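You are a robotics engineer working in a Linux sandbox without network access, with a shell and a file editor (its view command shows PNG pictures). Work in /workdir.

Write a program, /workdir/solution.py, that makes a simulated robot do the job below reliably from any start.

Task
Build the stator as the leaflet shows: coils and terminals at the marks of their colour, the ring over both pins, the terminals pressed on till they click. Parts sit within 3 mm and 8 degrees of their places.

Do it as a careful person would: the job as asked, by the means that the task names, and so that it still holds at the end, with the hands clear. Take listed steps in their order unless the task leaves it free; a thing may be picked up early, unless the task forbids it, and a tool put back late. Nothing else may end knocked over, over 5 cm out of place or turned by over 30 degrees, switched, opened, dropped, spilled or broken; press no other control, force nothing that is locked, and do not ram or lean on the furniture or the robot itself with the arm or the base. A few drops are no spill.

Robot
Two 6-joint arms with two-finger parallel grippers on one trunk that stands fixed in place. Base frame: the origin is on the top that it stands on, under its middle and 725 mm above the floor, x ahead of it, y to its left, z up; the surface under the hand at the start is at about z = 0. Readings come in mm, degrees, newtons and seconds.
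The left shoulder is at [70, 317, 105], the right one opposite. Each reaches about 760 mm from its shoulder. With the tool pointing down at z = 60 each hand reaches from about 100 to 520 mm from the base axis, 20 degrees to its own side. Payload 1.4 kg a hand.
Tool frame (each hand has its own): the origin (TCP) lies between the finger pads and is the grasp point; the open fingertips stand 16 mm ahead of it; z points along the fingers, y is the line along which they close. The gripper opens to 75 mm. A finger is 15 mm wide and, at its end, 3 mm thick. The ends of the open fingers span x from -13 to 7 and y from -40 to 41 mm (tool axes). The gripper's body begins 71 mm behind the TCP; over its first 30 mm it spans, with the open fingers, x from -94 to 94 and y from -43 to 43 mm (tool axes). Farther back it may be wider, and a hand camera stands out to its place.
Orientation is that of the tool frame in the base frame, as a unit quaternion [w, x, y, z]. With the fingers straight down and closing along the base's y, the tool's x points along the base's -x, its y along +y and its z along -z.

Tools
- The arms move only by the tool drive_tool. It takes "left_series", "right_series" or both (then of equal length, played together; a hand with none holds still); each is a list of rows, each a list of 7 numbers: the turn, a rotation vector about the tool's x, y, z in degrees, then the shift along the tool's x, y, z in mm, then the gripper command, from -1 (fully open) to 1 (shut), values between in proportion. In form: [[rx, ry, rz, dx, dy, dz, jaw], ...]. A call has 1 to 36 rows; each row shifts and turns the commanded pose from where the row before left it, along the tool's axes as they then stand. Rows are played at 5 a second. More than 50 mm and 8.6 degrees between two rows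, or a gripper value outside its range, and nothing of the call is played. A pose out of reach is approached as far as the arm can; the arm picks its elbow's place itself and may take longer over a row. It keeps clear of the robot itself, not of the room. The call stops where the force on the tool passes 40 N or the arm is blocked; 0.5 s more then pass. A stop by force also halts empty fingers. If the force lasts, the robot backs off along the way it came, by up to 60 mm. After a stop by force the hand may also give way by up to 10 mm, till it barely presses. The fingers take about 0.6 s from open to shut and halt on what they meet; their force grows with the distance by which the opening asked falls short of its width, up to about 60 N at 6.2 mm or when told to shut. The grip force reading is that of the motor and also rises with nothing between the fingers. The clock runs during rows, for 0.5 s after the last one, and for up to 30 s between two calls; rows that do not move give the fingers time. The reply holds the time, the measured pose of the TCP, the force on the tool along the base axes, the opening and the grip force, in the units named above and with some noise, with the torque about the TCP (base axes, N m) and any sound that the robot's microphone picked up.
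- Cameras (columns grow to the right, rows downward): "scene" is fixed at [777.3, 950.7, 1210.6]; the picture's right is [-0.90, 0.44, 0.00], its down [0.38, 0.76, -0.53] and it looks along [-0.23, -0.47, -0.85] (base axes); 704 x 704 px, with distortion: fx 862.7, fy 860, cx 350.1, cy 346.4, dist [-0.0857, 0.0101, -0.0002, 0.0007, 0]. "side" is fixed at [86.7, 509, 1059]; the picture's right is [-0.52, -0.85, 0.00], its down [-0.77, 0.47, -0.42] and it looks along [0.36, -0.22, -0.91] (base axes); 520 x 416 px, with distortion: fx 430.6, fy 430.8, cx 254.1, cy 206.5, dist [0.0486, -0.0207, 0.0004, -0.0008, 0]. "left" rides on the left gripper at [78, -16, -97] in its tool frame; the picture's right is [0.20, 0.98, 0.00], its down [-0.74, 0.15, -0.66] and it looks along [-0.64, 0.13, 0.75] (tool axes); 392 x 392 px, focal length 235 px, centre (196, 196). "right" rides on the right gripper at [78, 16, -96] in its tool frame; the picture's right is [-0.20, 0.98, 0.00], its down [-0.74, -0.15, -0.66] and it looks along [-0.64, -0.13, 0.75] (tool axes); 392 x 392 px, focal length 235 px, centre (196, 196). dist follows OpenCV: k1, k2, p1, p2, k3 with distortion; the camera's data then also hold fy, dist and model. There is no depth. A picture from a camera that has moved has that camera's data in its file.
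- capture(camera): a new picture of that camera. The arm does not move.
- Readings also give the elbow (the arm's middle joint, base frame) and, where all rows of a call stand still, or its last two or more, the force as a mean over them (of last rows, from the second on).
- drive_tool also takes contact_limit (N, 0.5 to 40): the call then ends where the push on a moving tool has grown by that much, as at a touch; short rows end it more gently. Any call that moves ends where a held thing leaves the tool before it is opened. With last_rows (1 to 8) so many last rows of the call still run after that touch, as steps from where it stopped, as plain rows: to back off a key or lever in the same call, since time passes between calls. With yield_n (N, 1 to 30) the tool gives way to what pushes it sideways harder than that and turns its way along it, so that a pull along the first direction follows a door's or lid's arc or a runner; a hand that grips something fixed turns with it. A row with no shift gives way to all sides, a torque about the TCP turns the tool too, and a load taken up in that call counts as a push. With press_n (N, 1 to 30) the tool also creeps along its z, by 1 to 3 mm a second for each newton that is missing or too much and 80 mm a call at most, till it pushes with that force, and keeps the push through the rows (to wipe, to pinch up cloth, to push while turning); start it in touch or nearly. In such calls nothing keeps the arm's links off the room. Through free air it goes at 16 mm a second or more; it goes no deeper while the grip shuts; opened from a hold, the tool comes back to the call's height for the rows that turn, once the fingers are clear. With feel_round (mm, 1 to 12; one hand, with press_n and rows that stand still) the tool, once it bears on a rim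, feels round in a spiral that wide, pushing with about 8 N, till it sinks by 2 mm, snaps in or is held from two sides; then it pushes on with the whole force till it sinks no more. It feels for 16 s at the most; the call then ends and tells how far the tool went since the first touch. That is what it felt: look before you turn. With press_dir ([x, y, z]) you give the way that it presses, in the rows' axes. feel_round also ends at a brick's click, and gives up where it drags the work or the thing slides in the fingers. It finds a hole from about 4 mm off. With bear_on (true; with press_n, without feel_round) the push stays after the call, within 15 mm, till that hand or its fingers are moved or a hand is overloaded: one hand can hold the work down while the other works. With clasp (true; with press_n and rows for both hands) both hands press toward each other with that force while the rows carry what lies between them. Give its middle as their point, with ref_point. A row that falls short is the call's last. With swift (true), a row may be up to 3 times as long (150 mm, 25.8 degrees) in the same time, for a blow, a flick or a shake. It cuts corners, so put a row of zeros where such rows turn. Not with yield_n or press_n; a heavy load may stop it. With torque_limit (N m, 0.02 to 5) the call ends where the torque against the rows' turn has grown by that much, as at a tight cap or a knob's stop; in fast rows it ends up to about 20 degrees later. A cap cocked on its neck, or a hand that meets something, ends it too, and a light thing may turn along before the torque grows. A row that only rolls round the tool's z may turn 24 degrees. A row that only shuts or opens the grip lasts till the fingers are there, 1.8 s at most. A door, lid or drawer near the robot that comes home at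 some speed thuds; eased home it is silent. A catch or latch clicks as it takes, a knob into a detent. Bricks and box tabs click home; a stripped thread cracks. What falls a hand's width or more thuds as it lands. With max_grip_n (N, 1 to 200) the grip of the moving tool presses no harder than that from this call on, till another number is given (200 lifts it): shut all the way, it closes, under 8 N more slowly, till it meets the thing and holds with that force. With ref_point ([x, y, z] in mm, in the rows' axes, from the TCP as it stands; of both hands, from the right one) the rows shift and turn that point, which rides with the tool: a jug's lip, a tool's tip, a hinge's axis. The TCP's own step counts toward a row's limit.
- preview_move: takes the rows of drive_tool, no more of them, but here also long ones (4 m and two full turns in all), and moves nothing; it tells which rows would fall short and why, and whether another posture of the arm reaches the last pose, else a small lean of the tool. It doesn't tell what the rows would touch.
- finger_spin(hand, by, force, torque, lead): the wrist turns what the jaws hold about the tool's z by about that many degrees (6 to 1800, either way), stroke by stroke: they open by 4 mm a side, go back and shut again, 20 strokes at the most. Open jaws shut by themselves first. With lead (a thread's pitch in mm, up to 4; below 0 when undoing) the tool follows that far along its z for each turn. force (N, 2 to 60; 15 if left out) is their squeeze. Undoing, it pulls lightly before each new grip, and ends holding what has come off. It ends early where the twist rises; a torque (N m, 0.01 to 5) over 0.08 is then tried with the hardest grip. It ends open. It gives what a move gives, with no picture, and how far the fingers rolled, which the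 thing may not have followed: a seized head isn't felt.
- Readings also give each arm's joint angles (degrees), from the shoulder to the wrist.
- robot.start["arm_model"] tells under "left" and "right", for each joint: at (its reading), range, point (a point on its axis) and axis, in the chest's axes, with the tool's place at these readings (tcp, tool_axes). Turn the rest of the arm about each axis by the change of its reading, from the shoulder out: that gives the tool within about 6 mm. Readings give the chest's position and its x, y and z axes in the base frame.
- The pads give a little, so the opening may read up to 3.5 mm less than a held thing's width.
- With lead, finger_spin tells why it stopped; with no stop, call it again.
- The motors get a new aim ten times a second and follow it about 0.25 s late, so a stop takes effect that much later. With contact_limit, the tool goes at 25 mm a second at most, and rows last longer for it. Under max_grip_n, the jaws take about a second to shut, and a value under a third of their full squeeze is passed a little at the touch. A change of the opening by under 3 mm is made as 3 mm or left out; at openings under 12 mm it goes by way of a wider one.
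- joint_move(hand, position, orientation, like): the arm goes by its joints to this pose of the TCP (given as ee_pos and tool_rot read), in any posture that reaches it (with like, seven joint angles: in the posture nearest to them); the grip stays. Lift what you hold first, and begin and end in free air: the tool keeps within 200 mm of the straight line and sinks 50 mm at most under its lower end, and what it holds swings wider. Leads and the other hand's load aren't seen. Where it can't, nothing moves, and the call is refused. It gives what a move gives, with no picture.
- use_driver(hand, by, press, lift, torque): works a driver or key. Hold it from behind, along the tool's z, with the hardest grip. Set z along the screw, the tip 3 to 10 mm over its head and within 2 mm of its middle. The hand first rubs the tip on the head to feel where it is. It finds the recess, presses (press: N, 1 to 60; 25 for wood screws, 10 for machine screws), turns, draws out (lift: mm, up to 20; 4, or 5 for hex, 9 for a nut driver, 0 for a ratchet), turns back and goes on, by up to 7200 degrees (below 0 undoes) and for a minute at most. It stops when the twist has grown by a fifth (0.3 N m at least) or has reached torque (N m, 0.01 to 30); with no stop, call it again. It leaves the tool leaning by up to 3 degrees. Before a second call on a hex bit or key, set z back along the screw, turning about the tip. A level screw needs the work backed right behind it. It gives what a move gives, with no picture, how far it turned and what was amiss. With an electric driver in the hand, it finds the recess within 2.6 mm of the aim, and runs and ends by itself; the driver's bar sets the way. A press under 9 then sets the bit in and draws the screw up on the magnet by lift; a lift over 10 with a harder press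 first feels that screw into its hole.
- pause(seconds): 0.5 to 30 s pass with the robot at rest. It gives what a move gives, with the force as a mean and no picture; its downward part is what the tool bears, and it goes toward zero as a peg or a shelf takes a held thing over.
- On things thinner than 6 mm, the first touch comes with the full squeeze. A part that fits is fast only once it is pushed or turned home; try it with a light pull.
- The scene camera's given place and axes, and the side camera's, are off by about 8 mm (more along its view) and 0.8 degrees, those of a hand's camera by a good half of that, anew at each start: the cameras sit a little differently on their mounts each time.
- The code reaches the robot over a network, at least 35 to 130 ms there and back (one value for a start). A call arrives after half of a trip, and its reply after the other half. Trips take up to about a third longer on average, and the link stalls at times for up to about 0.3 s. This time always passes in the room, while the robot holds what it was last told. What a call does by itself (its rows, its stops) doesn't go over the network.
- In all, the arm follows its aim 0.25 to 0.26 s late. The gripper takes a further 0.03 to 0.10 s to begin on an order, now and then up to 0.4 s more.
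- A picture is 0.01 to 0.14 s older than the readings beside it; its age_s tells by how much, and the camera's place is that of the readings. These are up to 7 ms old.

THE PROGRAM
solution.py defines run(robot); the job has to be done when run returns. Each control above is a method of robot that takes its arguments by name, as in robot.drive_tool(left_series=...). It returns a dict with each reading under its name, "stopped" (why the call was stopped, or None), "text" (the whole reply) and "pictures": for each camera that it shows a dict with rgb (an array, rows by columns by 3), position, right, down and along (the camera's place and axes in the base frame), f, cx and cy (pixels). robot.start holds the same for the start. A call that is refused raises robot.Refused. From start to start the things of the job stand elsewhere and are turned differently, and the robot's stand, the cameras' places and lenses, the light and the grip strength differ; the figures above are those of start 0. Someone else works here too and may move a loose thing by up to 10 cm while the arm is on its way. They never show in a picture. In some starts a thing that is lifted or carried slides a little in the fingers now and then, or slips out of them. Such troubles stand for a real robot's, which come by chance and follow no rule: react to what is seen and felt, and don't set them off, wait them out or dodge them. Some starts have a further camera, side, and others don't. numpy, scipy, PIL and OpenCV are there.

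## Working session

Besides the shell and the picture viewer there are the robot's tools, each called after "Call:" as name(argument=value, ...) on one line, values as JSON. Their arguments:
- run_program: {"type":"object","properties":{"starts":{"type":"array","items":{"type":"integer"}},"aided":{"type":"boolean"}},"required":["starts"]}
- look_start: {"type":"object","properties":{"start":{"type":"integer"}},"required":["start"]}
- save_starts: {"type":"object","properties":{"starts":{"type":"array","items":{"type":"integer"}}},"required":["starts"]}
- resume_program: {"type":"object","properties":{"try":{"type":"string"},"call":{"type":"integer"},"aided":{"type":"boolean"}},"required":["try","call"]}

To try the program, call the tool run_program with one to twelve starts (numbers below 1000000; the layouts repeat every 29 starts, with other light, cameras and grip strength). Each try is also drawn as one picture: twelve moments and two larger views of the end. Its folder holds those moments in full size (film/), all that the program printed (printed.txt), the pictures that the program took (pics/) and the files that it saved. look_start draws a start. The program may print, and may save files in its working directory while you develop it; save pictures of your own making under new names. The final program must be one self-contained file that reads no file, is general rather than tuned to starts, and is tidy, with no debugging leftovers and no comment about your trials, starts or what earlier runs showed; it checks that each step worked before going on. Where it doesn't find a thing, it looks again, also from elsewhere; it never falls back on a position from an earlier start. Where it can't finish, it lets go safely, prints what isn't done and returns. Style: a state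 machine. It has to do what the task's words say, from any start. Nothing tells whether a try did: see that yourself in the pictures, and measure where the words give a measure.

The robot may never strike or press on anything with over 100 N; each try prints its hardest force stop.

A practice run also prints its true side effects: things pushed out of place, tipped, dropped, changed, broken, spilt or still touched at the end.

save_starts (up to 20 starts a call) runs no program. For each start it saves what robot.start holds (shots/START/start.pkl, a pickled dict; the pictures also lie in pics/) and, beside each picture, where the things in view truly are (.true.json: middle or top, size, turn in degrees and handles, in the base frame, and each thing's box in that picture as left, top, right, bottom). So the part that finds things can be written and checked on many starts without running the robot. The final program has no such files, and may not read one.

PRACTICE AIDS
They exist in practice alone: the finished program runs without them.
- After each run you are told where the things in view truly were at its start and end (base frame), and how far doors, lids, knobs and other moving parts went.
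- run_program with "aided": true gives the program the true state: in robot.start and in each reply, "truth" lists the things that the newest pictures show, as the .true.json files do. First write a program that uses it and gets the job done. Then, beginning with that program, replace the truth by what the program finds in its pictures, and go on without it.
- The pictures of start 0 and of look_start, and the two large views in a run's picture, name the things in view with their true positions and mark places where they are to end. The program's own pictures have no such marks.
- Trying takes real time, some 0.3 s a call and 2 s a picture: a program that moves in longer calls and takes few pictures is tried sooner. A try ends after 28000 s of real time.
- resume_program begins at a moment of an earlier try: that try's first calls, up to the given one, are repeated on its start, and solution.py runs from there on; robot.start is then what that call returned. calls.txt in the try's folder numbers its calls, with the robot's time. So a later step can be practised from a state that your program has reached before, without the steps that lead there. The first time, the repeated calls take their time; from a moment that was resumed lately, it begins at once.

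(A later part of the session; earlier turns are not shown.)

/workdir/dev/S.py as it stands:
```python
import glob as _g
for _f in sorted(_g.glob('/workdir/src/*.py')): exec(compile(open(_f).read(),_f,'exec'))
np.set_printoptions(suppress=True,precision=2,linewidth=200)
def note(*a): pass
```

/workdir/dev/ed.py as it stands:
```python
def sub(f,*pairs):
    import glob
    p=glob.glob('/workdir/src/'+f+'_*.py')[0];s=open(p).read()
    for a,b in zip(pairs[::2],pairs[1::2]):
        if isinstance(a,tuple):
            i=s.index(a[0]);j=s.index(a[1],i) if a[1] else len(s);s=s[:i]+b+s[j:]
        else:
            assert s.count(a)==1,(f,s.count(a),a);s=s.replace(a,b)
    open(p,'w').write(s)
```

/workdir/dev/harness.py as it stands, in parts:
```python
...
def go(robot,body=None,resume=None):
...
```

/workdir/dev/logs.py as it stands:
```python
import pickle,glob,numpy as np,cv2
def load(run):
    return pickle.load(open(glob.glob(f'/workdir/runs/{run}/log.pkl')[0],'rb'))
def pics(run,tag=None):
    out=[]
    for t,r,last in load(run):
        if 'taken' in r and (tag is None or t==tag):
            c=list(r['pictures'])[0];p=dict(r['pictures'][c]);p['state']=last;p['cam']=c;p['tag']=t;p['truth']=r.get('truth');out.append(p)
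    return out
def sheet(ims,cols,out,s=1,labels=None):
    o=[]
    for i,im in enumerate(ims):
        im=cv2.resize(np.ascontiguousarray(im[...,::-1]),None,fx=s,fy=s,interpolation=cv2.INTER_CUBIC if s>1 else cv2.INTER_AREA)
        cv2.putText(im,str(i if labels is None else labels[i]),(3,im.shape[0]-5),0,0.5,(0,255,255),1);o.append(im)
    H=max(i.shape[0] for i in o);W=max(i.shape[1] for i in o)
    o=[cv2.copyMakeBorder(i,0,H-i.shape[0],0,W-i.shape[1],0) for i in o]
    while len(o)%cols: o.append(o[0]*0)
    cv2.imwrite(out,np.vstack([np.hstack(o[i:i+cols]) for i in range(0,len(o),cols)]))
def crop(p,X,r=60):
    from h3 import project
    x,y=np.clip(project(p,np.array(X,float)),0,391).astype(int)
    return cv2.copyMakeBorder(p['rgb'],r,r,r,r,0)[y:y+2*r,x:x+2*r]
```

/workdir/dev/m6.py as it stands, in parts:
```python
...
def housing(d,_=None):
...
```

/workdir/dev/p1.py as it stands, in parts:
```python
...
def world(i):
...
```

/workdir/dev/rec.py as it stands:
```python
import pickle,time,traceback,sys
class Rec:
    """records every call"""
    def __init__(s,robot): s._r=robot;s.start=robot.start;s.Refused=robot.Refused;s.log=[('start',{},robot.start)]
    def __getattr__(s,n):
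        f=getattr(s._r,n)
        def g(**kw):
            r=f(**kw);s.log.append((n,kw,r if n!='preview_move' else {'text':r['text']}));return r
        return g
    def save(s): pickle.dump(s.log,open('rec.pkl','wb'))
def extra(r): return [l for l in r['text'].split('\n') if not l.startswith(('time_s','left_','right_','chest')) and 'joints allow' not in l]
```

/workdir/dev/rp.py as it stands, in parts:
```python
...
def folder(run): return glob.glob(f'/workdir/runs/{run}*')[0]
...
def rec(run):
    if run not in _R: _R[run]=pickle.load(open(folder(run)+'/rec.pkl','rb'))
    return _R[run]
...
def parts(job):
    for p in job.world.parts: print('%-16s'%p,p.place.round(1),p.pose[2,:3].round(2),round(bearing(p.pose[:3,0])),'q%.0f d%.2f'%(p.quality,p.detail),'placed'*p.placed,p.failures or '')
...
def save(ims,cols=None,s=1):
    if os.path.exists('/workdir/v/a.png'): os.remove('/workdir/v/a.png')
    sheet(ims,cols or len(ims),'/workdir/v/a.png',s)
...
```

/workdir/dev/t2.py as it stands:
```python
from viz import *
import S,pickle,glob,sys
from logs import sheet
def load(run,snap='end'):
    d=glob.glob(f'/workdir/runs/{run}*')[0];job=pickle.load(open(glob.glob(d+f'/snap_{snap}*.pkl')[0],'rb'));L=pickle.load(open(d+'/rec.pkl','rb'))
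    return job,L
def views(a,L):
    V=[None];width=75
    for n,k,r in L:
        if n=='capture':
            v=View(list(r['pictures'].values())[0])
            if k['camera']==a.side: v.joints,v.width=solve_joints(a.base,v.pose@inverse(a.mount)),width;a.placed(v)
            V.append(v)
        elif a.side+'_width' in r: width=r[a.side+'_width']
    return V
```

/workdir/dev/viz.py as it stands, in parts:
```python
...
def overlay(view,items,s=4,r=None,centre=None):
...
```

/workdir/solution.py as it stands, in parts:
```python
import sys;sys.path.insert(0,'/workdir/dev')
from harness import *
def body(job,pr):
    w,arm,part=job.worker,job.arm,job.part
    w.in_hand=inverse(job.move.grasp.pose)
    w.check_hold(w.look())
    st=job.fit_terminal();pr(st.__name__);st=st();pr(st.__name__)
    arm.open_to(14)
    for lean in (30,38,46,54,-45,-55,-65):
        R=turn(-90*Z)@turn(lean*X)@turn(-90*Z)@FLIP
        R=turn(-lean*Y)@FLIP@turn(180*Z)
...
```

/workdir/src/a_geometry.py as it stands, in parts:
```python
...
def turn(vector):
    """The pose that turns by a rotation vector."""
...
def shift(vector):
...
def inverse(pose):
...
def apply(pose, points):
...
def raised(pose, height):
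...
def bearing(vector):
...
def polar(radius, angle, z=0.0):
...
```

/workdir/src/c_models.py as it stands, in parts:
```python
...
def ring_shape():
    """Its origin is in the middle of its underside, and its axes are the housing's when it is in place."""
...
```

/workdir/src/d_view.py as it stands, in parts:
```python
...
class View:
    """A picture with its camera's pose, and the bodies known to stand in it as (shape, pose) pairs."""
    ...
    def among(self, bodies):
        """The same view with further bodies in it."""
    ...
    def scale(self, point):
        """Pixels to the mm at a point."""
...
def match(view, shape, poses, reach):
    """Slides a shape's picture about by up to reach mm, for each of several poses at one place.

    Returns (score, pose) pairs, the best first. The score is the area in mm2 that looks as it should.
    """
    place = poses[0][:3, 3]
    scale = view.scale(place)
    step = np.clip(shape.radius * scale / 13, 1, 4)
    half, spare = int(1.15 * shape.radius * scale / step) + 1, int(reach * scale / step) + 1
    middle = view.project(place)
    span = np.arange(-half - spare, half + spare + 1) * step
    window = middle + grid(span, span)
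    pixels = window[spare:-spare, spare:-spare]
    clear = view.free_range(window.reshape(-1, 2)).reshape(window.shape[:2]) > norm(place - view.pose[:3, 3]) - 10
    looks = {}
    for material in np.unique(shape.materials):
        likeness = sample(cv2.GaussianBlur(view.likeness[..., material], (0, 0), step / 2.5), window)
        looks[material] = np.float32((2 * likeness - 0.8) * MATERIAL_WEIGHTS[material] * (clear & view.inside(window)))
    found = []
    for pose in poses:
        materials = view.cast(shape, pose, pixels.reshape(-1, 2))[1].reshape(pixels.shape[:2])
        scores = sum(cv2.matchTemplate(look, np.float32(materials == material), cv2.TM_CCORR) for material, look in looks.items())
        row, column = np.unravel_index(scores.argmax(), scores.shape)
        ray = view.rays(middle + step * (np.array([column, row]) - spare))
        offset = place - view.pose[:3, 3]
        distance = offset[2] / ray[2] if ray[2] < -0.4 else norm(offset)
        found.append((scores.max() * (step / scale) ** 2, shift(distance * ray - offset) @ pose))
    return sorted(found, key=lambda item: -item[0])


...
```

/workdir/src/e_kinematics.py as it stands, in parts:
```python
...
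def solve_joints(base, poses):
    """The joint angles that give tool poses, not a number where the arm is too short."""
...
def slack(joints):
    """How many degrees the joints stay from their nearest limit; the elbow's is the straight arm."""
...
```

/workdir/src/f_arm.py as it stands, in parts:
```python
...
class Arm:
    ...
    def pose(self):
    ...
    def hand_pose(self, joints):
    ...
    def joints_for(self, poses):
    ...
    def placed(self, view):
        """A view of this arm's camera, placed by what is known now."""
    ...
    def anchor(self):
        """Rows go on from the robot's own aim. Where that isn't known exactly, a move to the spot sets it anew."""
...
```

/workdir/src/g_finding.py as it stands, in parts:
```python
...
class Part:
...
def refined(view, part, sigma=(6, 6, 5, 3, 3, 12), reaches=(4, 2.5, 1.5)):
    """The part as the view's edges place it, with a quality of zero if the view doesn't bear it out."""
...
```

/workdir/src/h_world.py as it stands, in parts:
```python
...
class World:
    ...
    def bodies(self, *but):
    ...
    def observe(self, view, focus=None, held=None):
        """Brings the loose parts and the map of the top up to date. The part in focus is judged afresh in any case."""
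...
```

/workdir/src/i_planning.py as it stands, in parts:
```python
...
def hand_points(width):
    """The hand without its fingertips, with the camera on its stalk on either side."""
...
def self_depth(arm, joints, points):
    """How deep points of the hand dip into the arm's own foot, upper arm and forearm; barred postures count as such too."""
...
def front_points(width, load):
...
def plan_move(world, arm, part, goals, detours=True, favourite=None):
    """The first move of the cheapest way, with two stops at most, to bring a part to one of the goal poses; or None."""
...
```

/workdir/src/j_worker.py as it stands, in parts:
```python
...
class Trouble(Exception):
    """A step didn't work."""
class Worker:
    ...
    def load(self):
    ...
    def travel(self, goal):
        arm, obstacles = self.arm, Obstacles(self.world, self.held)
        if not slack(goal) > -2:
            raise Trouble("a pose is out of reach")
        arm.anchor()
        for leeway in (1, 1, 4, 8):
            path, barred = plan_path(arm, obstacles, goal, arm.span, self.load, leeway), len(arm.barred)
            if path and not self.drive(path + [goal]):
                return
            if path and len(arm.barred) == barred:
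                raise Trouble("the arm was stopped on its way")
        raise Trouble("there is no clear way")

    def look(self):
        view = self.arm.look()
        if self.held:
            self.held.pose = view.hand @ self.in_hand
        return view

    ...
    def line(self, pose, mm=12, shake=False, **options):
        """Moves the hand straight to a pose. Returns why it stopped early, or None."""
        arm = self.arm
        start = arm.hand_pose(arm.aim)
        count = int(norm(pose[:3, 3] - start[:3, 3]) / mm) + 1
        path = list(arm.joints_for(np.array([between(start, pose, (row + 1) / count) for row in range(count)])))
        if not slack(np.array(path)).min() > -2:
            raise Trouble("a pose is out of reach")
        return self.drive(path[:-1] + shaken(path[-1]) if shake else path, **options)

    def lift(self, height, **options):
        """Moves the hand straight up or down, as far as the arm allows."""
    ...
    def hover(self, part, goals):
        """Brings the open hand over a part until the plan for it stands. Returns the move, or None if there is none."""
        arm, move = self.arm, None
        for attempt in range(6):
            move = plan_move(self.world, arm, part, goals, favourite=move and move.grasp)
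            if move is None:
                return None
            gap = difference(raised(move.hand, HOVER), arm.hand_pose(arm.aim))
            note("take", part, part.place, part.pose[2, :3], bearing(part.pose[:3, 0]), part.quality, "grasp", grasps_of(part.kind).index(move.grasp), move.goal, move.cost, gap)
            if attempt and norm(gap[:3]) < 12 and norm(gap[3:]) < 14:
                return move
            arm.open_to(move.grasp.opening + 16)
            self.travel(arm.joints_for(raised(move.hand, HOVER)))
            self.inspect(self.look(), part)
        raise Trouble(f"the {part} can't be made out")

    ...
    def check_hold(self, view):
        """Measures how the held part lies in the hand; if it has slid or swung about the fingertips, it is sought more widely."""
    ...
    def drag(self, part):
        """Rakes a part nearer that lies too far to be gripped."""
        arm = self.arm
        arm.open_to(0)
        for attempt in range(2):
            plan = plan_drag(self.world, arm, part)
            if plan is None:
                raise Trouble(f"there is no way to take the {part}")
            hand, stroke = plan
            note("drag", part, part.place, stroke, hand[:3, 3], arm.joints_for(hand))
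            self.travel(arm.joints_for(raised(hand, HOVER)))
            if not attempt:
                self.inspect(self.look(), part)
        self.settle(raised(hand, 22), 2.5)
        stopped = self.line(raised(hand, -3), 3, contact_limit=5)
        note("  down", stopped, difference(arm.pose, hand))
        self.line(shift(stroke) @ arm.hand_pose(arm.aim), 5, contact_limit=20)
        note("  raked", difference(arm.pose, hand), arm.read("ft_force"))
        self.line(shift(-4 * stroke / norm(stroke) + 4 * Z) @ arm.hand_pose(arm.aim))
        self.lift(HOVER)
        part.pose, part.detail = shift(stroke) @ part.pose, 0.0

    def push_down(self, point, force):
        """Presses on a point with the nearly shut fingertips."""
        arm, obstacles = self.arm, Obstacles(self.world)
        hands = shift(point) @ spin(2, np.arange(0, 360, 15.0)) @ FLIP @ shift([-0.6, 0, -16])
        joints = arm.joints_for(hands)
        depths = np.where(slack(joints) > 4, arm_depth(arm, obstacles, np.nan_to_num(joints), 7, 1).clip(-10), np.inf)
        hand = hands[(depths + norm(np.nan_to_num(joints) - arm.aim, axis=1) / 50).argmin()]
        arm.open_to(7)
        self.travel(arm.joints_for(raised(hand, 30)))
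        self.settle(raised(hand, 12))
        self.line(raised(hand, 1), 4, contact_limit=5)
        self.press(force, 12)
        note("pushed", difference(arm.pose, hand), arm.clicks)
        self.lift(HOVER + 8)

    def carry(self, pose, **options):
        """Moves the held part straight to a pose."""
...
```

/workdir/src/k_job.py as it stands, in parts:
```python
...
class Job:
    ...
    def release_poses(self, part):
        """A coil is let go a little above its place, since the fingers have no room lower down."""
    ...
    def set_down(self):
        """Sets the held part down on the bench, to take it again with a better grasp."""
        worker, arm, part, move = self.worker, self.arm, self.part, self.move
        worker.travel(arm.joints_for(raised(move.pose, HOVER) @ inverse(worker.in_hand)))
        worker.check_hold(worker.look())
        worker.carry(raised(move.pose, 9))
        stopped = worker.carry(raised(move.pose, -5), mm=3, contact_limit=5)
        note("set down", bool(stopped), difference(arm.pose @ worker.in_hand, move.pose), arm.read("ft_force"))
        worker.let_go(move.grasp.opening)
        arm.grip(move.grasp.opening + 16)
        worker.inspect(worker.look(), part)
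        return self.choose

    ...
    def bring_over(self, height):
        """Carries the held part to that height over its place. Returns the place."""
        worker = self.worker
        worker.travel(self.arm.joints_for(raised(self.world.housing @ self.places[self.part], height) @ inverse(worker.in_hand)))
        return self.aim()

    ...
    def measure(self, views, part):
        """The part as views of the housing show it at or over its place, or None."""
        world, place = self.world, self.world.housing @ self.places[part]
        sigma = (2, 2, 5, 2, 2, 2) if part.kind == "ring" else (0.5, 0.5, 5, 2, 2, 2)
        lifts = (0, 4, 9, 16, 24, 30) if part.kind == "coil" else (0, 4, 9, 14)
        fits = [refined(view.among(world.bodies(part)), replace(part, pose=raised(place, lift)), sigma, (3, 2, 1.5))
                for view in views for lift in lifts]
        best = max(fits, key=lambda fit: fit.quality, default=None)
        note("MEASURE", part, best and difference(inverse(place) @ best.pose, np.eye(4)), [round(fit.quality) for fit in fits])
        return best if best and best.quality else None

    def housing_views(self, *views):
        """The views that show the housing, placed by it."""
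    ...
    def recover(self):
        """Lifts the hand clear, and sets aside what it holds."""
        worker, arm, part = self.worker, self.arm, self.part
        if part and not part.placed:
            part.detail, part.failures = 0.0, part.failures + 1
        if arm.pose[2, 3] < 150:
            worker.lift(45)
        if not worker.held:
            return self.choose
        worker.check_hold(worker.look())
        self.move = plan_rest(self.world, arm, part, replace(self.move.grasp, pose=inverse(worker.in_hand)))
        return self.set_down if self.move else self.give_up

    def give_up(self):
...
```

```bash
cd /workdir/dev; ./lg 021_start7 346 700 | grep -E "take|PRINT|barred" | cut -c1-130| head -24; cat > x.py <<'E'
from rp import *
import resource,time
job=pickle.load(open(folder('021_start1')+'/snap_343_fetch.pkl','rb'))
t=time.time()
m=plan_move(job.world,job.arm,job.part,job.release_poses(job.part));print(time.time()-t,resource.getrusage(0).ru_maxrss/1e3)
run='021_start7'
L=rec(run)
for c in (302,303): print(L[c][0],L[c][2]['text'][:600])
for c in (301,330):
    job=pickle.load(open(folder(run)+f'/snap_{c}_insert_coil.pkl','rb'));arm=job.arm
    print(job.world.housing[:3,3],arm.barred)
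    for h in (4,34,56,72):
        j=arm.joints_for(raised(job.world.housing@job.places[job.part],h)@inverse(job.worker.in_hand));print(h,j.round(1),slack(j),self_depth(arm,j,hand_points(18)))
E
python3 x.py
```

```text
[346 429s p75] take yellow coil [ 332.  -467.    25.8] [0. 0. 1.] 140.12 220.92 grasp 13 0 1.06 [ 0.1  0.9  0.5  7.  -5.6  0.2]
[350 433s p76] take yellow coil [ 331.7 -467.7   25.4] [-0.  0.  1.] 140.06 198.17 grasp 13 0 -0.45 [-0.4 -0.8 -0.4  0.1 -0.4 -0.1
[361 443s p77] STOPPED a posture is barred [ 0.6  0.6 -1.4]
[362 443s p77] STOPPED a posture is barred [ 0.6  0.6 -1.4]
[363 443s p77] STOPPED a posture is barred [ 0.6  0.6 -1.4]
[364 443s p77] STOPPED a posture is barred [ 0.6  0.6 -1.4]
[364 443s p77] PRINT Trouble: there is no clear way.
[379 455s p80] take yellow coil [  19.6 -635.7   30.5] [-0. -0.  1.] -0.81 163.49 grasp 12 0 1.13 [-318.2 -163.2    5.3    1.1    
[383 459s p81] take yellow coil [  18.8 -635.6   30.2] [-0. -0.  1.] -0.92 197.86 grasp 12 0 -0.43 [-0.9  0.1 -0.4 -0.1 -0.1 -0.1]
[395 470s p82] STOPPED a posture is barred [ 0.2 -0.1 -2.1]
[396 470s p82] STOPPED a posture is barred [ 0.2 -0.1 -2.1]
[396 470s p82] PRINT Trouble: there is no clear way.
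[410 482s p85] take yellow coil [  28.3 -636.6   30.4] [-0. -0.  1.] -0.69 163.39 grasp 12 0 1.07 [ 0.8 -0.6  1.2 -0.8  0.7 -0.3]
[413 485s p86] take yellow coil [  28.2 -636.9   30. ] [-0.  0.  1.] -1.16 167.57 grasp 12 0 -0.43 [-0.1 -0.7 -0.4  0.5 -0.  -0.5]
[422 495s p87] PRINT Trouble: a pose is out of reach.
[437 506s p90] take yellow coil [ 329.8 -468.3   25.8] [-0.  0.  1.] 120.33 191.50 grasp 13 0 1.10 [309.4 164.2  -4.3  -1.4   0.7 
[441 512s p91] take yellow coil [ 330.2 -467.7   25.3] [-0.  0.  1.] 120.21 189.67 grasp 13 0 -0.45 [ 0.4  0.4 -0.4  0.1 -0.2 -0.1
[450 520s p92] PRINT Trouble: a pose is out of reach.
[466 532s p95] take yellow coil [ 330.5 -467.9   25.6] [-0.  0.  1.] 120.21 191.98 grasp 13 0 1.05 [-1.7  0.1  1.2 -0.6  0.4  0.2]
[469 535s p96] take yellow coil [ 329.8 -468.    25.2] [-0.  0.  1.] 120.26 197.77 grasp 13 0 -0.45 [-0.5 -0.2 -0.3  0.1  0.   0.1
[480 545s p97] STOPPED a posture is barred [ 0.5 -0.1 -1.9]
[481 545s p97] STOPPED a posture is barred [ 0.5 -0.1 -1.9]
[482 545s p97] STOPPED a posture is barred [ 0.5 -0.1 -1.9]
[483 545s p97] STOPPED a posture is barred [ 0.5 -0.1 -1.9]
0.44943809509277344 144.52
joint_move time_s: 383.2
left_ee_pos: [172.6, 435.1, 170.2]
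left_tool_rot: [0.032, -0.422, 0.906, 0.016]
left_ft_force: [0.1, 0.7, -1.0]
left_moment: [-0.02, 0.02, 0.0]
left_width: 74.9
left_grasp_force: 0.0
left_joint angles: [-50.1, -14.1, 0.0, 106.0, 84.0, 90.1, 0.0]
left_elbow: [30.9, 266.1, 360.8]
right_ee_pos: [342.3, -42.9, 91.7]
right_tool_rot: [-0.01, 0.032, 0.999, 0.027]
right_ft_force: [-0.4, 0.5, -1.3]
right_moment: [0.04, 0.02, 0.0]
right_width: 17.9
right_grasp_force: 50.9
right_joint angles: [36.7, 31.3, 0.0, 72.4, 75.3, 86.9, 40.3]
right_elbow: [185.8, -206.0, 331.0]
chest position: [0.0,
preview_move right hand would fall short: row 11, 12 (row 11: joint 4 at its end (1 is at the shoulder); short by 10.0 mm and 4.0 degrees; no clear posture reaches the last pose from here; it does with the tool turned by [0.0, -15.0, -1.0] degrees about the base axes)
[ 215.71 -304.23    0.  ] []
4 [ 20.2 -36.2 139.4  75.7   3.1  71.4] 12.274093161641332 -16.14027248693362
34 [ 20.2 -35.6 132.4  82.2   3.1  71.4] 5.7762123132899035 -31.868851985438482
56 [ 20.2 -34.8 127.   86.7   3.1  71.4] 1.2551836899711617 -29.08757578233765
72 [ 20.2 -33.9 122.9  89.9   3.1  71.4] -1.9481974095949681 -25.86095358992703
[ 215.71 -304.23    0.  ] [array([ 21.55, -28.52, 118.65,  88.77,   3.12,  62.11])]
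4 [ -9.  -38.  138.7  77.1  -7.1 -79.3] 10.881718214669064 -16.71658787122258
34 [ -9.  -37.1 131.6  83.4  -7.1 -79.3] 4.576837692495857 -28.460424683503746
56 [ -9.  -36.1 126.1  87.8  -7.1 -79.3] 0.16859622051906342 -23.825422354733035
72 [ -9.  -35.1 122.   91.   -7.1 -79.3] -2.9660826563971625 -20.477370661053953
```

```bash
cd /workdir/dev; ls ../runs/021_start1/pics | tail -3; cat > x.py <<'E'
from rp import *
import resource,time,json,faulthandler
from PIL import Image
faulthandler.dump_traceback_later(60,exit=True)
job=pickle.load(open(folder('021_start1')+'/snap_343_fetch.pkl','rb'))
f=sorted(glob.glob(folder('021_start1')+'/pics/*left.png'))[-1]
pic=json.load(open(f[:-4]+'.json'));print(pic);pic['rgb']=np.array(Image.open(f).convert('RGB'))
a=job.arm;v=View(pic);v.joints,v.width=solve_joints(a.base,v.pose@inverse(a.mount)),58;a.placed(v)
parts(job)
t=time.time()
job.world.observe(v,job.part);print(time.time()-t)
m=plan_move(job.world,job.arm,job.part,job.release_poses(job.part));print(time.time()-t,resource.getrusage(0).ru_maxrss/1e3)
E
python3 x.py 2>&1 | cut -c1-300
```

```text
379_left.png
383_left.json
383_left.png
```

```bash
cd /workdir/dev; ls -la ../runs/021_start1/pics | tail -5; ls -la ../runs/021_start1/ | grep -v snap; time python3 -u x.py > x.out 2>&1; echo rc $?; cut -c1-200 x.out | tail -30; free -m
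```

```text
-rw-r--r-- 1 agent agent 262527 Jan  1  1970 372_left.png
-rw-r--r-- 1 agent agent    196 Jan  1  1970 379_left.json
-rw-r--r-- 1 agent agent 263119 Jan  1  1970 379_left.png
-rw-r--r-- 1 agent agent    196 Jan  1  1970 383_left.json
-rw-r--r-- 1 agent agent 244070 Jan  1  1970 383_left.png
total 84608
drwxr-xr-x  4 agent agent    4096 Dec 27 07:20 .
drwxr-xr-x 32 agent agent    4096 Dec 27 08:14 ..
-rw-r--r--  1 agent agent    7808 Jan  1  1970 calls.txt
drwxr-xr-x  2 agent agent    4096 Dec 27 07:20 film
-rw-r--r--  1 agent agent 1052291 Jan  1  1970 film.png
-rw-r--r--  1 agent agent   12630 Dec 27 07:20 log.txt
drwxr-xr-x  2 agent agent    4096 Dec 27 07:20 pics
-rw-r--r--  1 agent agent       0 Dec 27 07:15 printed.txt
-rw-r--r--  1 agent agent      93 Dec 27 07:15 solution.py
rc 137
{'position': [540.3, 180.7, 88.1], 'right': [-0.7173, 0.6595, -0.2246], 'down': [-0.1389, 0.1805, 0.9737], 'along': [0.6827, 0.7297, -0.0379], 'f': 235.1, 'cx': 196.0, 'cy': 196.0, 'age_s': 0.019}
blue coil        [574.6 235.5  25.8] [0.   0.02 1.  ] -144 q83 d1.00  
red coil         [396.  234.8  45.5] [0. 0. 1.] 44 q167 d0.00 placed 
blue coil        [185.3  98.4  33.8] [ 0.01 -0.    1.  ] -137 q137 d1.27  
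yellow coil      [371.2 147.1  45.5] [0. 0. 1.] -76 q173 d0.00 placed 
yellow coil      [628.4 284.6  25.6] [-0.   -0.01  1.  ] -144 q201 d1.17  
blue coil        [568.5 366.   25.7] [-0.   -0.01  1.  ] -144 q133 d1.10  
red coil         [372.6 248.7  45.5] [0. 0. 1.] 74 q229 d0.00 placed 
blue coil        [293.5 -61.   29.1] [-0.02  0.01  1.  ] 75 q158 d1.49  
yellow coil      [395.  160.4  45.5] [0. 0. 1.] -46 q212 d0.00 placed 
red coil         [320.6 161.4  45.5] [0. 0. 1.] -136 q211 d0.00 placed 
red terminal     [ 12.1 132.8   7.6] [ 1.  0. -0.] 7 q27 d0.84  
yellow coil      [321.6 235.8  45.5] [0. 0. 1.] 134 q163 d0.00 placed 
red coil         [344.  147.5  45.5] [0. 0. 1.] -106 q208 d0.00 placed 
ring             [717.7 485.4  -4. ] [-0.   -0.01  1.  ] -105 q612 d0.92  
yellow terminal  [133.3 -51.9   7.6] [ 1. -0.  0.] -120 q57 d1.02  
blue terminal    [ 266.  -162.7    7.6] [ 1.  0. -0.] -161 q28 d0.90  
               total        used        free      shared  buff/cache   available
Mem:            3984         222        3867          13          36        3762
Swap:              0           0           0bash:  5250 Killed                     python3 -u x.py > x.out 2>&1

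real	0m4.333s
user	0m3.268s
sys	0m1.792s
```

```bash
cd /workdir/dev; cp x.py x_oom.py; cat > e1.py <<'E'
from ed import sub
sub('d','''    scale = view.scale(place)
    step = np.clip''','''    scale = min(view.scale(place), 4)
    step = np.clip''')
sub('j','''        if not slack(goal) > -2:
            raise Trouble("a pose is out of reach")
        arm.anchor()''','''        if not slack(goal) > -1:
            raise Trouble("a pose is out of reach")
        arm.anchor()''',
'''    def look(self):
''','''    def within_reach(self, pose):
        """The hand's pose, leaned about the foot of what it holds as little as keeps the joints off their stops."""
        points = apply(pose, front_points(self.arm.span, self.load) if self.held is None else self.load)
        foot, axis = np.r_[points.mean(0)[:2], points[:, 2].min()], polar(1, bearing(pose[:3, 3] - self.arm.base) + 90)
        poses = np.array([shift(foot) @ turn(lean * axis) @ shift(-foot) @ pose for lean in sorted(range(-15, 16), key=abs)])
        return poses[np.argmax(slack(self.arm.joints_for(poses)) > 1.5)]

    def travel_to(self, pose):
        self.travel(self.arm.joints_for(self.within_reach(pose)))

    def look(self):
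''',
'''        arm = self.arm
        start = arm.hand_pose(arm.aim)
''','''        arm, pose = self.arm, self.within_reach(pose)
        start = arm.hand_pose(arm.aim)
''',
'''        arm = self.arm
        for _ in range(3):
            if self.line(pose, shake=True):''','''        arm, pose = self.arm, self.within_reach(pose)
        for _ in range(3):
            if self.line(pose, shake=True):''',
'self.travel(arm.joints_for(raised(move.hand, HOVER)))','self.travel_to(raised(move.hand, HOVER))',
'self.travel(arm.joints_for(raised(hand, HOVER)))','self.travel_to(raised(hand, HOVER))',
'self.travel(arm.joints_for(raised(hand, 30)))','self.travel_to(raised(hand, 30))')
sub('k','worker.travel(arm.joints_for(raised(move.pose, HOVER) @ inverse(worker.in_hand)))','worker.travel_to(raised(move.pose, HOVER) @ inverse(worker.in_hand))',
'''        worker.carry(raised(move.pose, 9))
        stopped = worker.carry(raised(move.pose, -5), mm=3, contact_limit=5)
''','''        stopped = worker.carry(raised(move.pose, 9), contact_limit=12) or worker.carry(raised(move.pose, -5), mm=3, contact_limit=5)
''',
'worker.travel(self.arm.joints_for(raised(self.world.housing @ self.places[self.part], height) @ inverse(worker.in_hand)))','worker.travel_to(raised(self.world.housing @ self.places[self.part], height) @ inverse(worker.in_hand))',
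'''        best = max(fits, key=lambda fit: fit.quality, default=None)
        note("MEASURE"''','''        if part.kind == "ring":
            fits += [seek_ring(view.among(world.bodies(part)), place) for view in views]
        best = max(fits, key=lambda fit: fit.quality, default=None)
        note("MEASURE"''',
'''        if arm.pose[2, 3] < 150:
            worker.lift(45)
        if not worker.held:
            return self.choose
''','''        if arm.pose[2, 3] < 150:
            worker.lift(45)
        if part in self.places and part not in self.world.parts and norm(apply(inverse(self.world.housing), part.place)[:2]) < 80:
            self.world.parts.append(part)
            return self.check_seat
        if not worker.held:
            return self.choose
''')
open('/workdir/src/g_finding.py','a').write('''

def seek_ring(view, place):
    """The ring as it lies on or near its place on the housing."""
    poses = [place @ turn(yaw * Z) for yaw in range(-30, 31, 5)]
    fits = [refined(view, Part("ring", RED, pose), (8, 8, 6, 6, 6, 6), (8, 6, 4, 2.5, 1.5)) for _, pose in match(view, ring_shape(), poses, 35)[:3]]
    return max(fits, key=lambda fit: fit.quality)
''')
E
python3 e1.py; python3 x_oom.py | tail -2; grep -n "lay_ring" -A22 ../runs/021_start0/log.txt | grep -v settle | cut -c1-150 | head -24
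```

```text
8.720671892166138
9.17261028289795 179.328
347:[550 688s p103] STATE lay_ring
348-[554 693s p104] hold 212.15 [-0.1  0.1  0.1  0.3  0.1  0.2] 21.60
349-[554 693s p104] housing [-0.3 -1.   0.3 -0.1 -0.  -0.1]
351-[557 696s p105] hold 202.84 [-0.1 -0.1  0.1 -0.1 -0.1  0.1] 21.20
352-[557 696s p105] housing [ 0.3 -0.2 -0.2 -0.  -0.2 -0. ]
354-[558 699s p105] lined up [ 0.1 -0.3 17.1 -0.   0.1  0. ]
355-[560 701s p105] STOPPED stopped in row 5 (left hand): the force on the tool changed by as much as was asked; the commanded pose now li [ 1.7 -0.8 
356-[560 701s p105] in [ 0.4 -1.8 13.9 -0.9 -0.1  0. ]
357-[561 718s p105] felt [ 2.   0.5 10.8 -3.3 -0.4 -0.4]
361-[567 726s p106] hold 189.21 [-0.   0.1  0.2 -0.2  0.9 -0.5] 21.20
362-[567 726s p106] housing [-1.9 -2.  -0.6 -0.2  0.2 -0.3]
366-[570 734s p106] lined up [ 0.1 -0.7 17.5 -0.   0.   0.1]
367-[572 736s p106] STOPPED stopped in row 5 (left hand): the force on the tool changed by as much as was asked; the commanded pose now li [ 1.1 -1.5 
368-[572 736s p106] in [-0.3 -2.3 14.4 -0.3 -0.1 -0. ]
369-[573 753s p106] felt [-0.  -3.3  8.4 -4.   1.2 -1.1]
--
403:[615 811s p114] STATE lay_ring
404-[619 816s p115] hold 183.68 [ 0.1  0.   0.1  0.1 -0.1  0.1] 21.20
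405-[619 816s p115] housing [-0.4 -0.4  0.2 -0.1  0.1 -0.1]
407-[622 819s p116] hold 207.40 [ 0.   0.   0.1  0.1 -0.1 -0.1] 21.20
408-[622 819s p116] housing [-0.2 -1.   0.  -0.1 -0.3 -0.2]
412-[625 827s p116] lined up [ 1.2  0.1 18.5 -0.  -0.   0.2]
413-[627 829s p116] STOPPED stopped in row 6 (left hand): the force on the tool changed by as much as was asked; the commanded pose now li [ 1.3 -0.9 
414-[627 829s p116] in [ 0.9  0.6 13.6 -0.6 -0.1  0.2]
```

```bash
cd /workdir/dev; cat > x.py <<'E'
from rp import *
import time
S.note=show
for run,c,ps in (('021_start0',550,(103,104,105)),('021_start3',582,(109,110))):
    job=pickle.load(open(folder(run)+f'/snap_{c}_lay_ring.pkl','rb'));V=views(job.arm,rec(run));w=job.worker
    for p in ps:
        w.in_hand=inverse(job.move.grasp.pose);t=time.time();w.check_hold(V[p]);w.check_hold(V[p]);print(time.time()-t)
run='021_start0'
job=pickle.load(open(folder(run)+f'/snap_615_lay_ring.pkl','rb'));V=views(job.arm,rec(run));w=job.worker
os.system('./lg 021_start0 615 760 | grep MEAS')
ims=[]
for p in (117,118,119,120):
    vs=job.housing_views(V[p]);f=job.measure(vs,job.part)
    ims.append(overlay(vs[0],[(f.shape,f.pose)] if f else [],2))
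save(ims,2)
E
python3 x.py
```

```text
[717 1011s p128] MEASURE ring [-0.  -0.3  8.9 -1.2 -1.9  0. ] [0, 51, 60, 0]
[721 1014s p129] MEASURE ring [ 0.2 -0.2  0.  -0.5  1.8 -0.6] [0, 0, 0, 0]
hold 413.17 [-3.6  0.2 -2.2  0.2  0.4 -3.7] 21.60
hold 411.95 [-0.  0.  0. -0. -0.  0.] 21.60
1.8214828968048096
hold 403.57 [-3.7  0.2 -2.   0.4  0.3 -3.7] 21.60
hold 403.65 [ 0.  0. -0.  0.  0. -0.] 21.60
1.6157138347625732
hold 365.07 [-3.8  0.1 -1.9  0.3  0.1 -3.7] 21.60
hold 365.37 [ 0. -0. -0. -0. -0. -0.] 21.60
1.6588895320892334
hold 415.66 [-4.4 -0.4 -1.6 -0.   1.1  4.7] 21.40
hold 415.01 [ 0.  0. -0.  0.  0. -0.] 21.40
1.780618667602539
hold 324.95 [-4.3 -0.4 -1.5  0.1  1.   4.7] 21.40
hold 316.05 [-0. -0.  0. -0. -0.  0.] 21.40
1.8408482074737549
MEASURE ring [-0.1  0.1 16.1 -1.5 -0.3  0. ] [0, 0, 0, 73, 44]
MEASURE ring [-17.1  11.6   4.1  -5.6  -1.1   5.5] [0, 0, 0, 0, 59]
MEASURE ring [-0.1 -0.6 -0.6 -0.5 -1.9  0.8] [0, 0, 0, 0, 0]
MEASURE ring None []Traceback (most recent call last):
  File "/workdir/dev/x.py", line 14, in <module>
    ims.append(overlay(vs[0],[(f.shape,f.pose)] if f else [],2))
                       ~~^^^
IndexError: list index out of range
```

View /workdir/v/a.png

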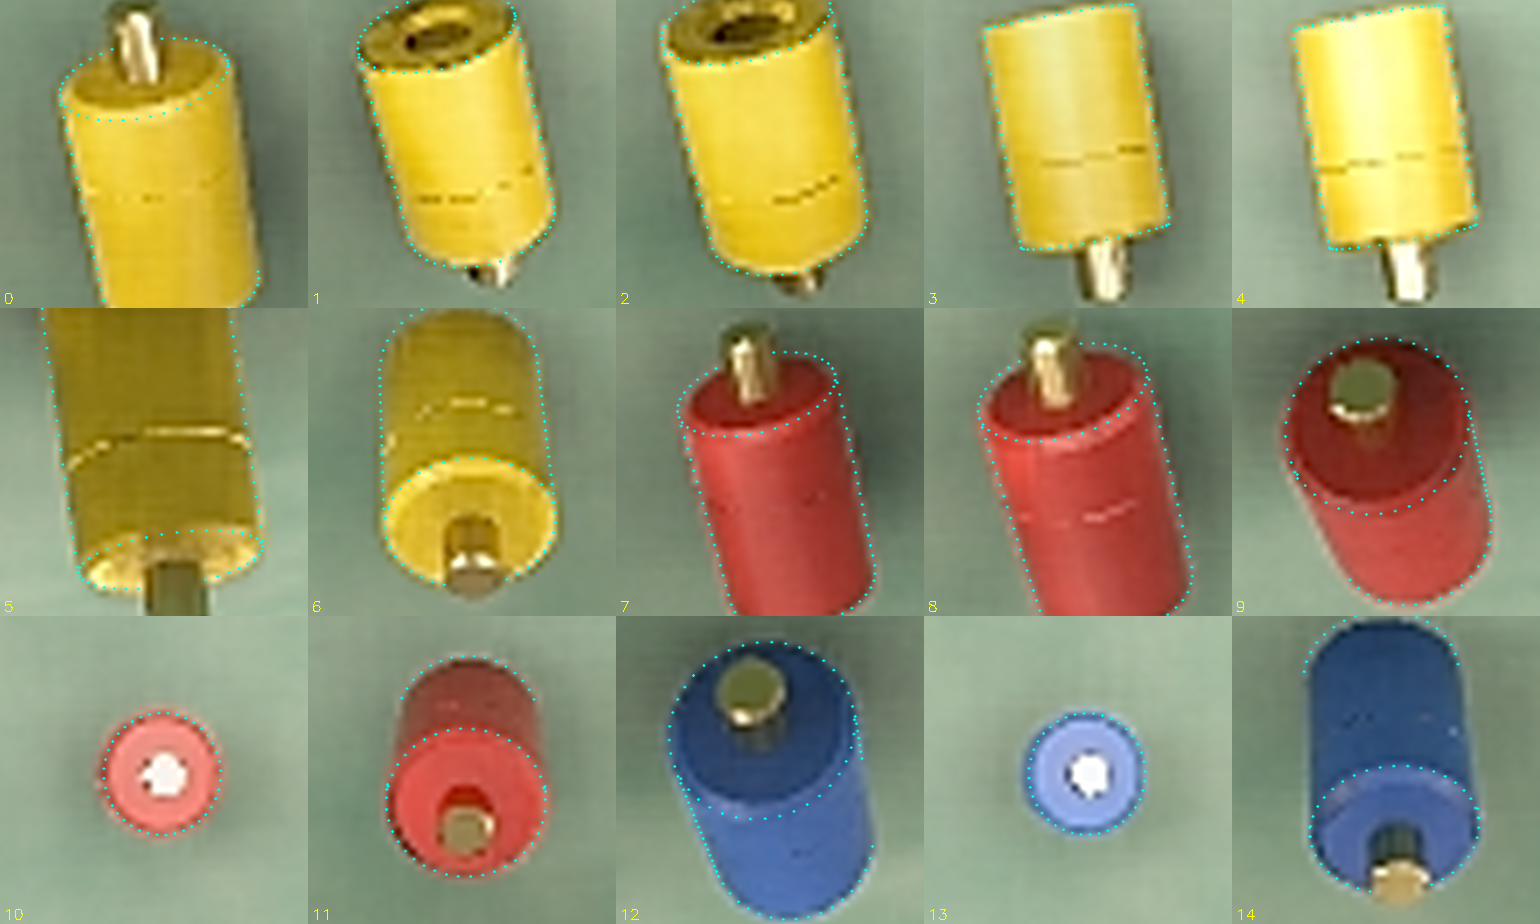

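```bash
cd /workdir/dev; cat > x.py <<'E'
from rp import *
S.note=show
run='021_start0'
job=pickle.load(open(folder(run)+f'/snap_615_lay_ring.pkl','rb'));V=views(job.arm,rec(run));w=job.worker
job.part.pose=job.world.housing@job.places[job.part]
ims=[]
for p in (128,129):
    vs=job.housing_views(V[p]);f=job.measure(vs,job.part)
    ims.append(overlay(vs[0],[(f.shape,f.pose)] if f else [],2))
save(ims,2)
E
rm ../v/a.png; python3 x.py
```

```text
MEASURE ring [-3.5  3.9  0.4  0.  -0.2  3.9] [0, 51, 60, 0, 400]
MEASURE ring [-3.6  3.9  0.1 -0.  -0.1  4. ] [0, 0, 0, 0, 474]
```

View /workdir/v/a.png

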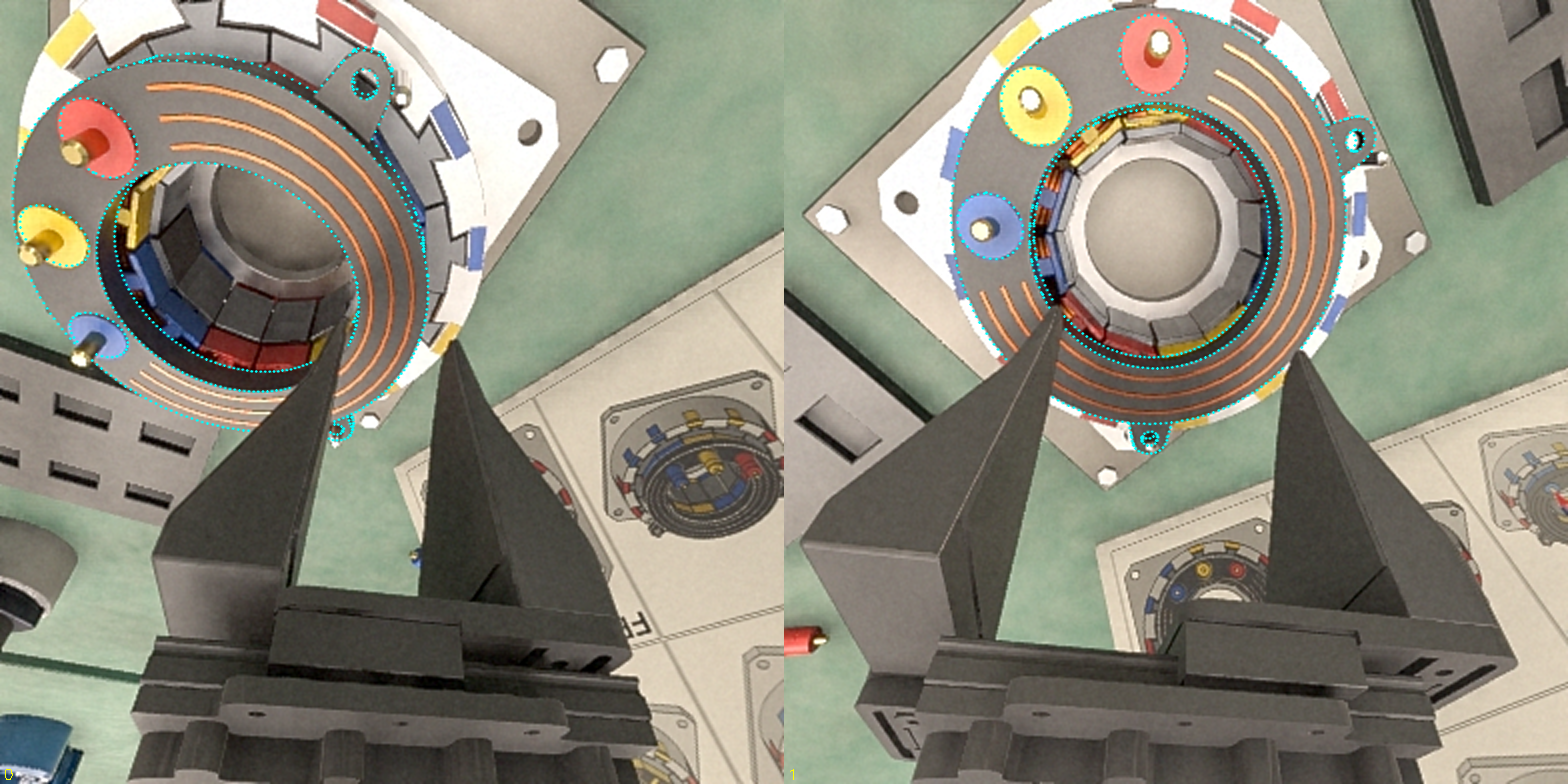

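```bash
cd /workdir; cat > dev/wrap.py <<'E'
import sys;sys.path.insert(0,'/workdir/dev')
from harness import *
def run(robot): go(robot)
E
cp dev/wrap.py solution.py; rm -rf runs/01* runs/00* ; python3 -m pyflakes --version; df -h /workdir | tail -1
```

```text
/dev/vda        252G  3.1G   79G   4% /
python3.13: No module named pyflakes
```

Call:
run_program(starts=[7,1,0,21])

```text
start 7: the program ran to its end; ended at 805 s after 703 calls; force stops 0; side effects: none; picture: runs/024_start7/film.png
truly, at the start (base frame, mm): red coil middle [185.0, -57.0, 31.0], turned -90.0 degrees; red coil middle [345.0, -362.0, 26.0], turned 128.0 degrees; yellow coil middle [174.0, -177.0, 27.0], turned 173.0 degrees; yellow coil middle [52.0, -509.0, 18.0], turned 155.0 degrees; blue coil middle [87.0, 9.0, 26.0], turned 156.0 degrees; blue coil middle [398.0, -525.0, 26.0], turned -21.0 degrees; red coil middle [48.0, -466.0, 26.0], turned 106.0 degrees; red coil middle [93.0, -147.0, 27.0], turned 38.0 degrees; yellow coil middle [185.0, -548.0, 31.0], turned -90.0 degrees; yellow coil middle [346.0, -39.0, 26.0], turned 85.0 degrees; blue coil middle [185.0, -478.0, 31.0], turned -90.0 degrees; blue coil middle [306.0, -154.0, 26.0], turned -178.0 degrees; connection ring middle [197.0, 166.0, 13.0], turned -56.0 degrees; red terminal middle [11.0, -530.0, 8.0], turned -8.0 degrees; yellow terminal middle [151.0, -728.0, 8.0], turned -74.0 degrees; blue terminal middle [342.0, -672.0, 8.0], turned 44.0 degrees
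truly, at the end (base frame, mm): red coil middle [246.0, -346.0, 46.0], turned -60.0 degrees; red coil middle [220.0, -248.0, 46.0], turned 89.0 degrees; yellow coil middle [266.0, -326.0, 46.0], turned -32.0 degrees; yellow coil middle [1.0, -394.0, 18.0], turned -9.0 degrees; blue coil middle [87.0, 9.0, 26.0], turned 156.0 degrees; blue coil middle [398.0, -525.0, 26.0], turned -21.0 degrees; red coil middle [194.0, -255.0, 46.0], turned 120.0 degrees; red coil middle [220.0, -353.0, 46.0], turned -89.0 degrees; yellow coil middle [175.0, -274.0, 46.0], turned 150.0 degrees; yellow coil middle [273.0, -300.0, 46.0], turned 0.0 degrees; blue coil middle [185.0, -477.0, 31.0], turned -90.0 degrees; blue coil middle [306.0, -154.0, 26.0], turned -178.0 degrees; connection ring middle [197.0, 166.0, 13.0], turned -56.0 degrees; red terminal middle [12.0, -526.0, 8.0], turned 81.0 degrees; yellow terminal middle [151.0, -728.0, 8.0], turned -74.0 degrees; blue terminal middle [342.0, -672.0, 8.0], turned 44.0 degrees

start 1: the program ran to its end; ended at 827 s after 707 calls; force stops 0; side effects: none; picture: runs/024_start1/film.png
truly, at the start (base frame, mm): red coil middle [606.0, 327.0, 31.0], turned -143.0 degrees; red coil middle [326.0, 46.0, 26.0], turned 81.0 degrees; yellow coil middle [425.0, 374.0, 18.0], turned -101.0 degrees; yellow coil middle [162.0, 134.0, 31.0], turned -137.0 degrees; blue coil middle [576.0, 366.0, 31.0], turned -143.0 degrees; blue coil middle [305.0, -61.0, 26.0], turned 76.0 degrees; red coil middle [111.0, 86.0, 31.0], turned -137.0 degrees; red coil middle [280.0, 380.0, 26.0], turned -35.0 degrees; yellow coil middle [146.0, 50.0, 31.0], turned -137.0 degrees; yellow coil middle [636.0, 287.0, 31.0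], turned -143.0 degrees; blue coil middle [197.0, 98.0, 31.0], turned -137.0 degrees; blue coil middle [581.0, 244.0, 31.0], turned -143.0 degrees; connection ring middle [725.0, 479.0, 13.0], turned 76.0 degrees; red terminal middle [27.0, 127.0, 8.0], turned 119.0 degrees; yellow terminal middle [147.0, -48.0, 8.0], turned 169.0 degrees; blue terminal middle [283.0, -161.0, 8.0], turned 118.0 degrees
truly, at the end (base frame, mm): red coil middle [404.0, 236.0, 46.0], turned 43.0 degrees; red coil middle [381.0, 249.0, 46.0], turned 74.0 degrees; yellow coil middle [382.0, 147.0, 46.0], turned -75.0 degrees; yellow coil middle [330.0, 236.0, 46.0], turned 135.0 degrees; blue coil middle [418.0, 212.0, 46.0], turned 14.0 degrees; blue coil middle [418.0, 184.0, 46.0], turned -14.0 degrees; red coil middle [354.0, 147.0, 46.0], turned -105.0 degrees; red coil middle [330.0, 161.0, 46.0], turned -135.0 degrees; yellow coil middle [405.0, 161.0, 46.0], turned -45.0 degrees; yellow coil middle [354.0, 249.0, 46.0], turned 104.0 degrees; blue coil middle [317.0, 211.0, 46.0], turned 164.0 degrees; blue coil middle [317.0, 185.0, 46.0], turned -165.0 degrees; connection ring middle [725.0, 479.0, 13.0], turned 76.0 degrees; red terminal middle [27.0, 127.0, 8.0], turned 119.0 degrees; yellow terminal middle [147.0, -48.0, 8.0], turned 169.0 degrees; blue terminal middle [283.0, -161.0, 8.0], turned 118.0 degrees

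start 0: the program ran to its end; ended at 1384 s after 1067 calls; force stops 1, the hardest at 40 N; side effects: none; picture: runs/024_start0/film.png
truly, at the start (base frame, mm): red coil middle [561.0, 357.0, 31.0], turned -138.0 degrees; red coil middle [329.0, 60.0, 26.0], turned 68.0 degrees; yellow coil middle [508.0, 310.0, 31.0], turned -138.0 degrees; yellow coil middle [236.0, 152.0, 26.0], turned -135.0 degrees; blue coil middle [527.0, 394.0, 31.0], turned -138.0 degrees; blue coil middle [235.0, -16.0, 26.0], turned -165.0 degrees; red coil middle [103.0, 109.0, 31.0], turned -136.0 degrees; red coil middle [356.0, 447.0, 26.0], turned 112.0 degrees; yellow coil middle [137.0, 73.0, 31.0], turned -136.0 degrees; yellow coil middle [594.0, 319.0, 31.0], turned -138.0 degrees; blue coil middle [188.0, 121.0, 31.0], turned -136.0 degrees; blue coil middle [542.0, 273.0, 31.0], turned -138.0 degrees; connection ring middle [679.0, 470.0, 13.0], turned -90.0 degrees; red terminal middle [186.0, -57.0, 8.0], turned -178.0 degrees; yellow terminal middle [108.0, -88.0, 8.0], turned -98.0 degrees; blue terminal middle [341.0, -110.0, 8.0], turned -56.0 degrees
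truly, at the end (base frame, mm): red coil middle [354.0, 147.0, 46.0], turned -106.0 degrees; red coil middle [405.0, 235.0, 46.0], turned 44.0 degrees; yellow coil middle [382.0, 147.0, 46.0], turned -75.0 degrees; yellow coil middle [331.0, 236.0, 46.0], turned 137.0 degrees; blue coil middle [419.0, 184.0, 46.0], turned -15.0 degrees; blue coil middle [317.0, 185.0, 46.0], turned -165.0 degrees; red coil middle [330.0, 161.0, 46.0], turned -135.0 degrees; red coil middle [381.0, 249.0, 46.0], turned 75.0 degrees; yellow coil middle [404.0, 161.0, 46.0], turned -45.0 degrees; yellow coil middle [355.0, 249.0, 46.0], turned 106.0 degrees; blue coil middle [318.0, 212.0, 46.0], turned 166.0 degrees; blue coil middle [418.0, 211.0, 46.0], turned 15.0 degrees; connection ring middle [372.0, 203.0, 84.0], turned -135.0 degrees; red terminal middle [363.0, 249.0, 99.0], turned 48.0 degrees; yellow terminal middle [331.0, 234.0, 99.0], turned 118.0 degrees; blue terminal middle [316.0, 203.0, 99.0], turned 103.0 degrees

start 21: the program ran to its end; ended at 480 s after 345 calls; force stops 0; side effects: none; picture: runs/024_start21/film.png
truly, at the start (base frame, mm): red coil middle [487.0, 424.0, 31.0], turned -136.0 degrees; red coil middle [241.0, 79.0, 31.0], turned -137.0 degrees; yellow coil middle [437.0, 376.0, 31.0], turned -136.0 degrees; yellow coil middle [139.0, 249.0, 26.0], turned 21.0 degrees; blue coil middle [452.0, 460.0, 31.0], turned -136.0 degrees; blue coil middle [259.0, -9.0, 26.0], turned -33.0 degrees; red coil middle [121.0, 104.0, 31.0], turned -137.0 degrees; red coil middle [359.0, 358.0, 26.0], turned -6.0 degrees; yellow coil middle [156.0, 68.0, 31.0], turned -137.0 degrees; yellow coil middle [604.0, 238.0, 26.0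], turned -72.0 degrees; blue coil middle [207.0, 116.0, 31.0], turned -137.0 degrees; blue coil middle [506.0, 144.0, 26.0], turned 115.0 degrees; connection ring middle [712.0, 462.0, 13.0], turned 71.0 degrees; red terminal middle [2.0, 101.0, 14.0], turned -160.0 degrees; yellow terminal middle [151.0, -22.0, 8.0], turned 120.0 degrees; blue terminal middle [285.0, -58.0, 8.0], turned 5.0 degrees
truly, at the end (base frame, mm): red coil middle [381.0, 249.0, 46.0], turned 75.0 degrees; red coil middle [354.0, 147.0, 46.0], turned -105.0 degrees; yellow coil middle [405.0, 161.0, 46.0], turned -45.0 degrees; yellow coil middle [139.0, 249.0, 26.0], turned 21.0 degrees; blue coil middle [452.0, 460.0, 31.0], turned -136.0 degrees; blue coil middle [259.0, -9.0, 26.0], turned -33.0 degrees; red coil middle [405.0, 235.0, 46.0], turned 45.0 degrees; red coil middle [331.0, 161.0, 46.0], turned -135.0 degrees; yellow coil middle [331.0, 236.0, 46.0], turned 135.0 degrees; yellow coil middle [381.0, 147.0, 46.0], turned -75.0 degrees; blue coil middle [207.0, 116.0, 31.0], turned -137.0 degrees; blue coil middle [506.0, 144.0, 26.0], turned 115.0 degrees; connection ring middle [712.0, 462.0, 13.0], turned 71.0 degrees; red terminal middle [2.0, 101.0, 14.0], turned -160.0 degrees; yellow terminal middle [151.0, -22.0, 8.0], turned 120.0 degrees; blue terminal middle [285.0, -58.0, 8.0], turned 5.0 degrees
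```

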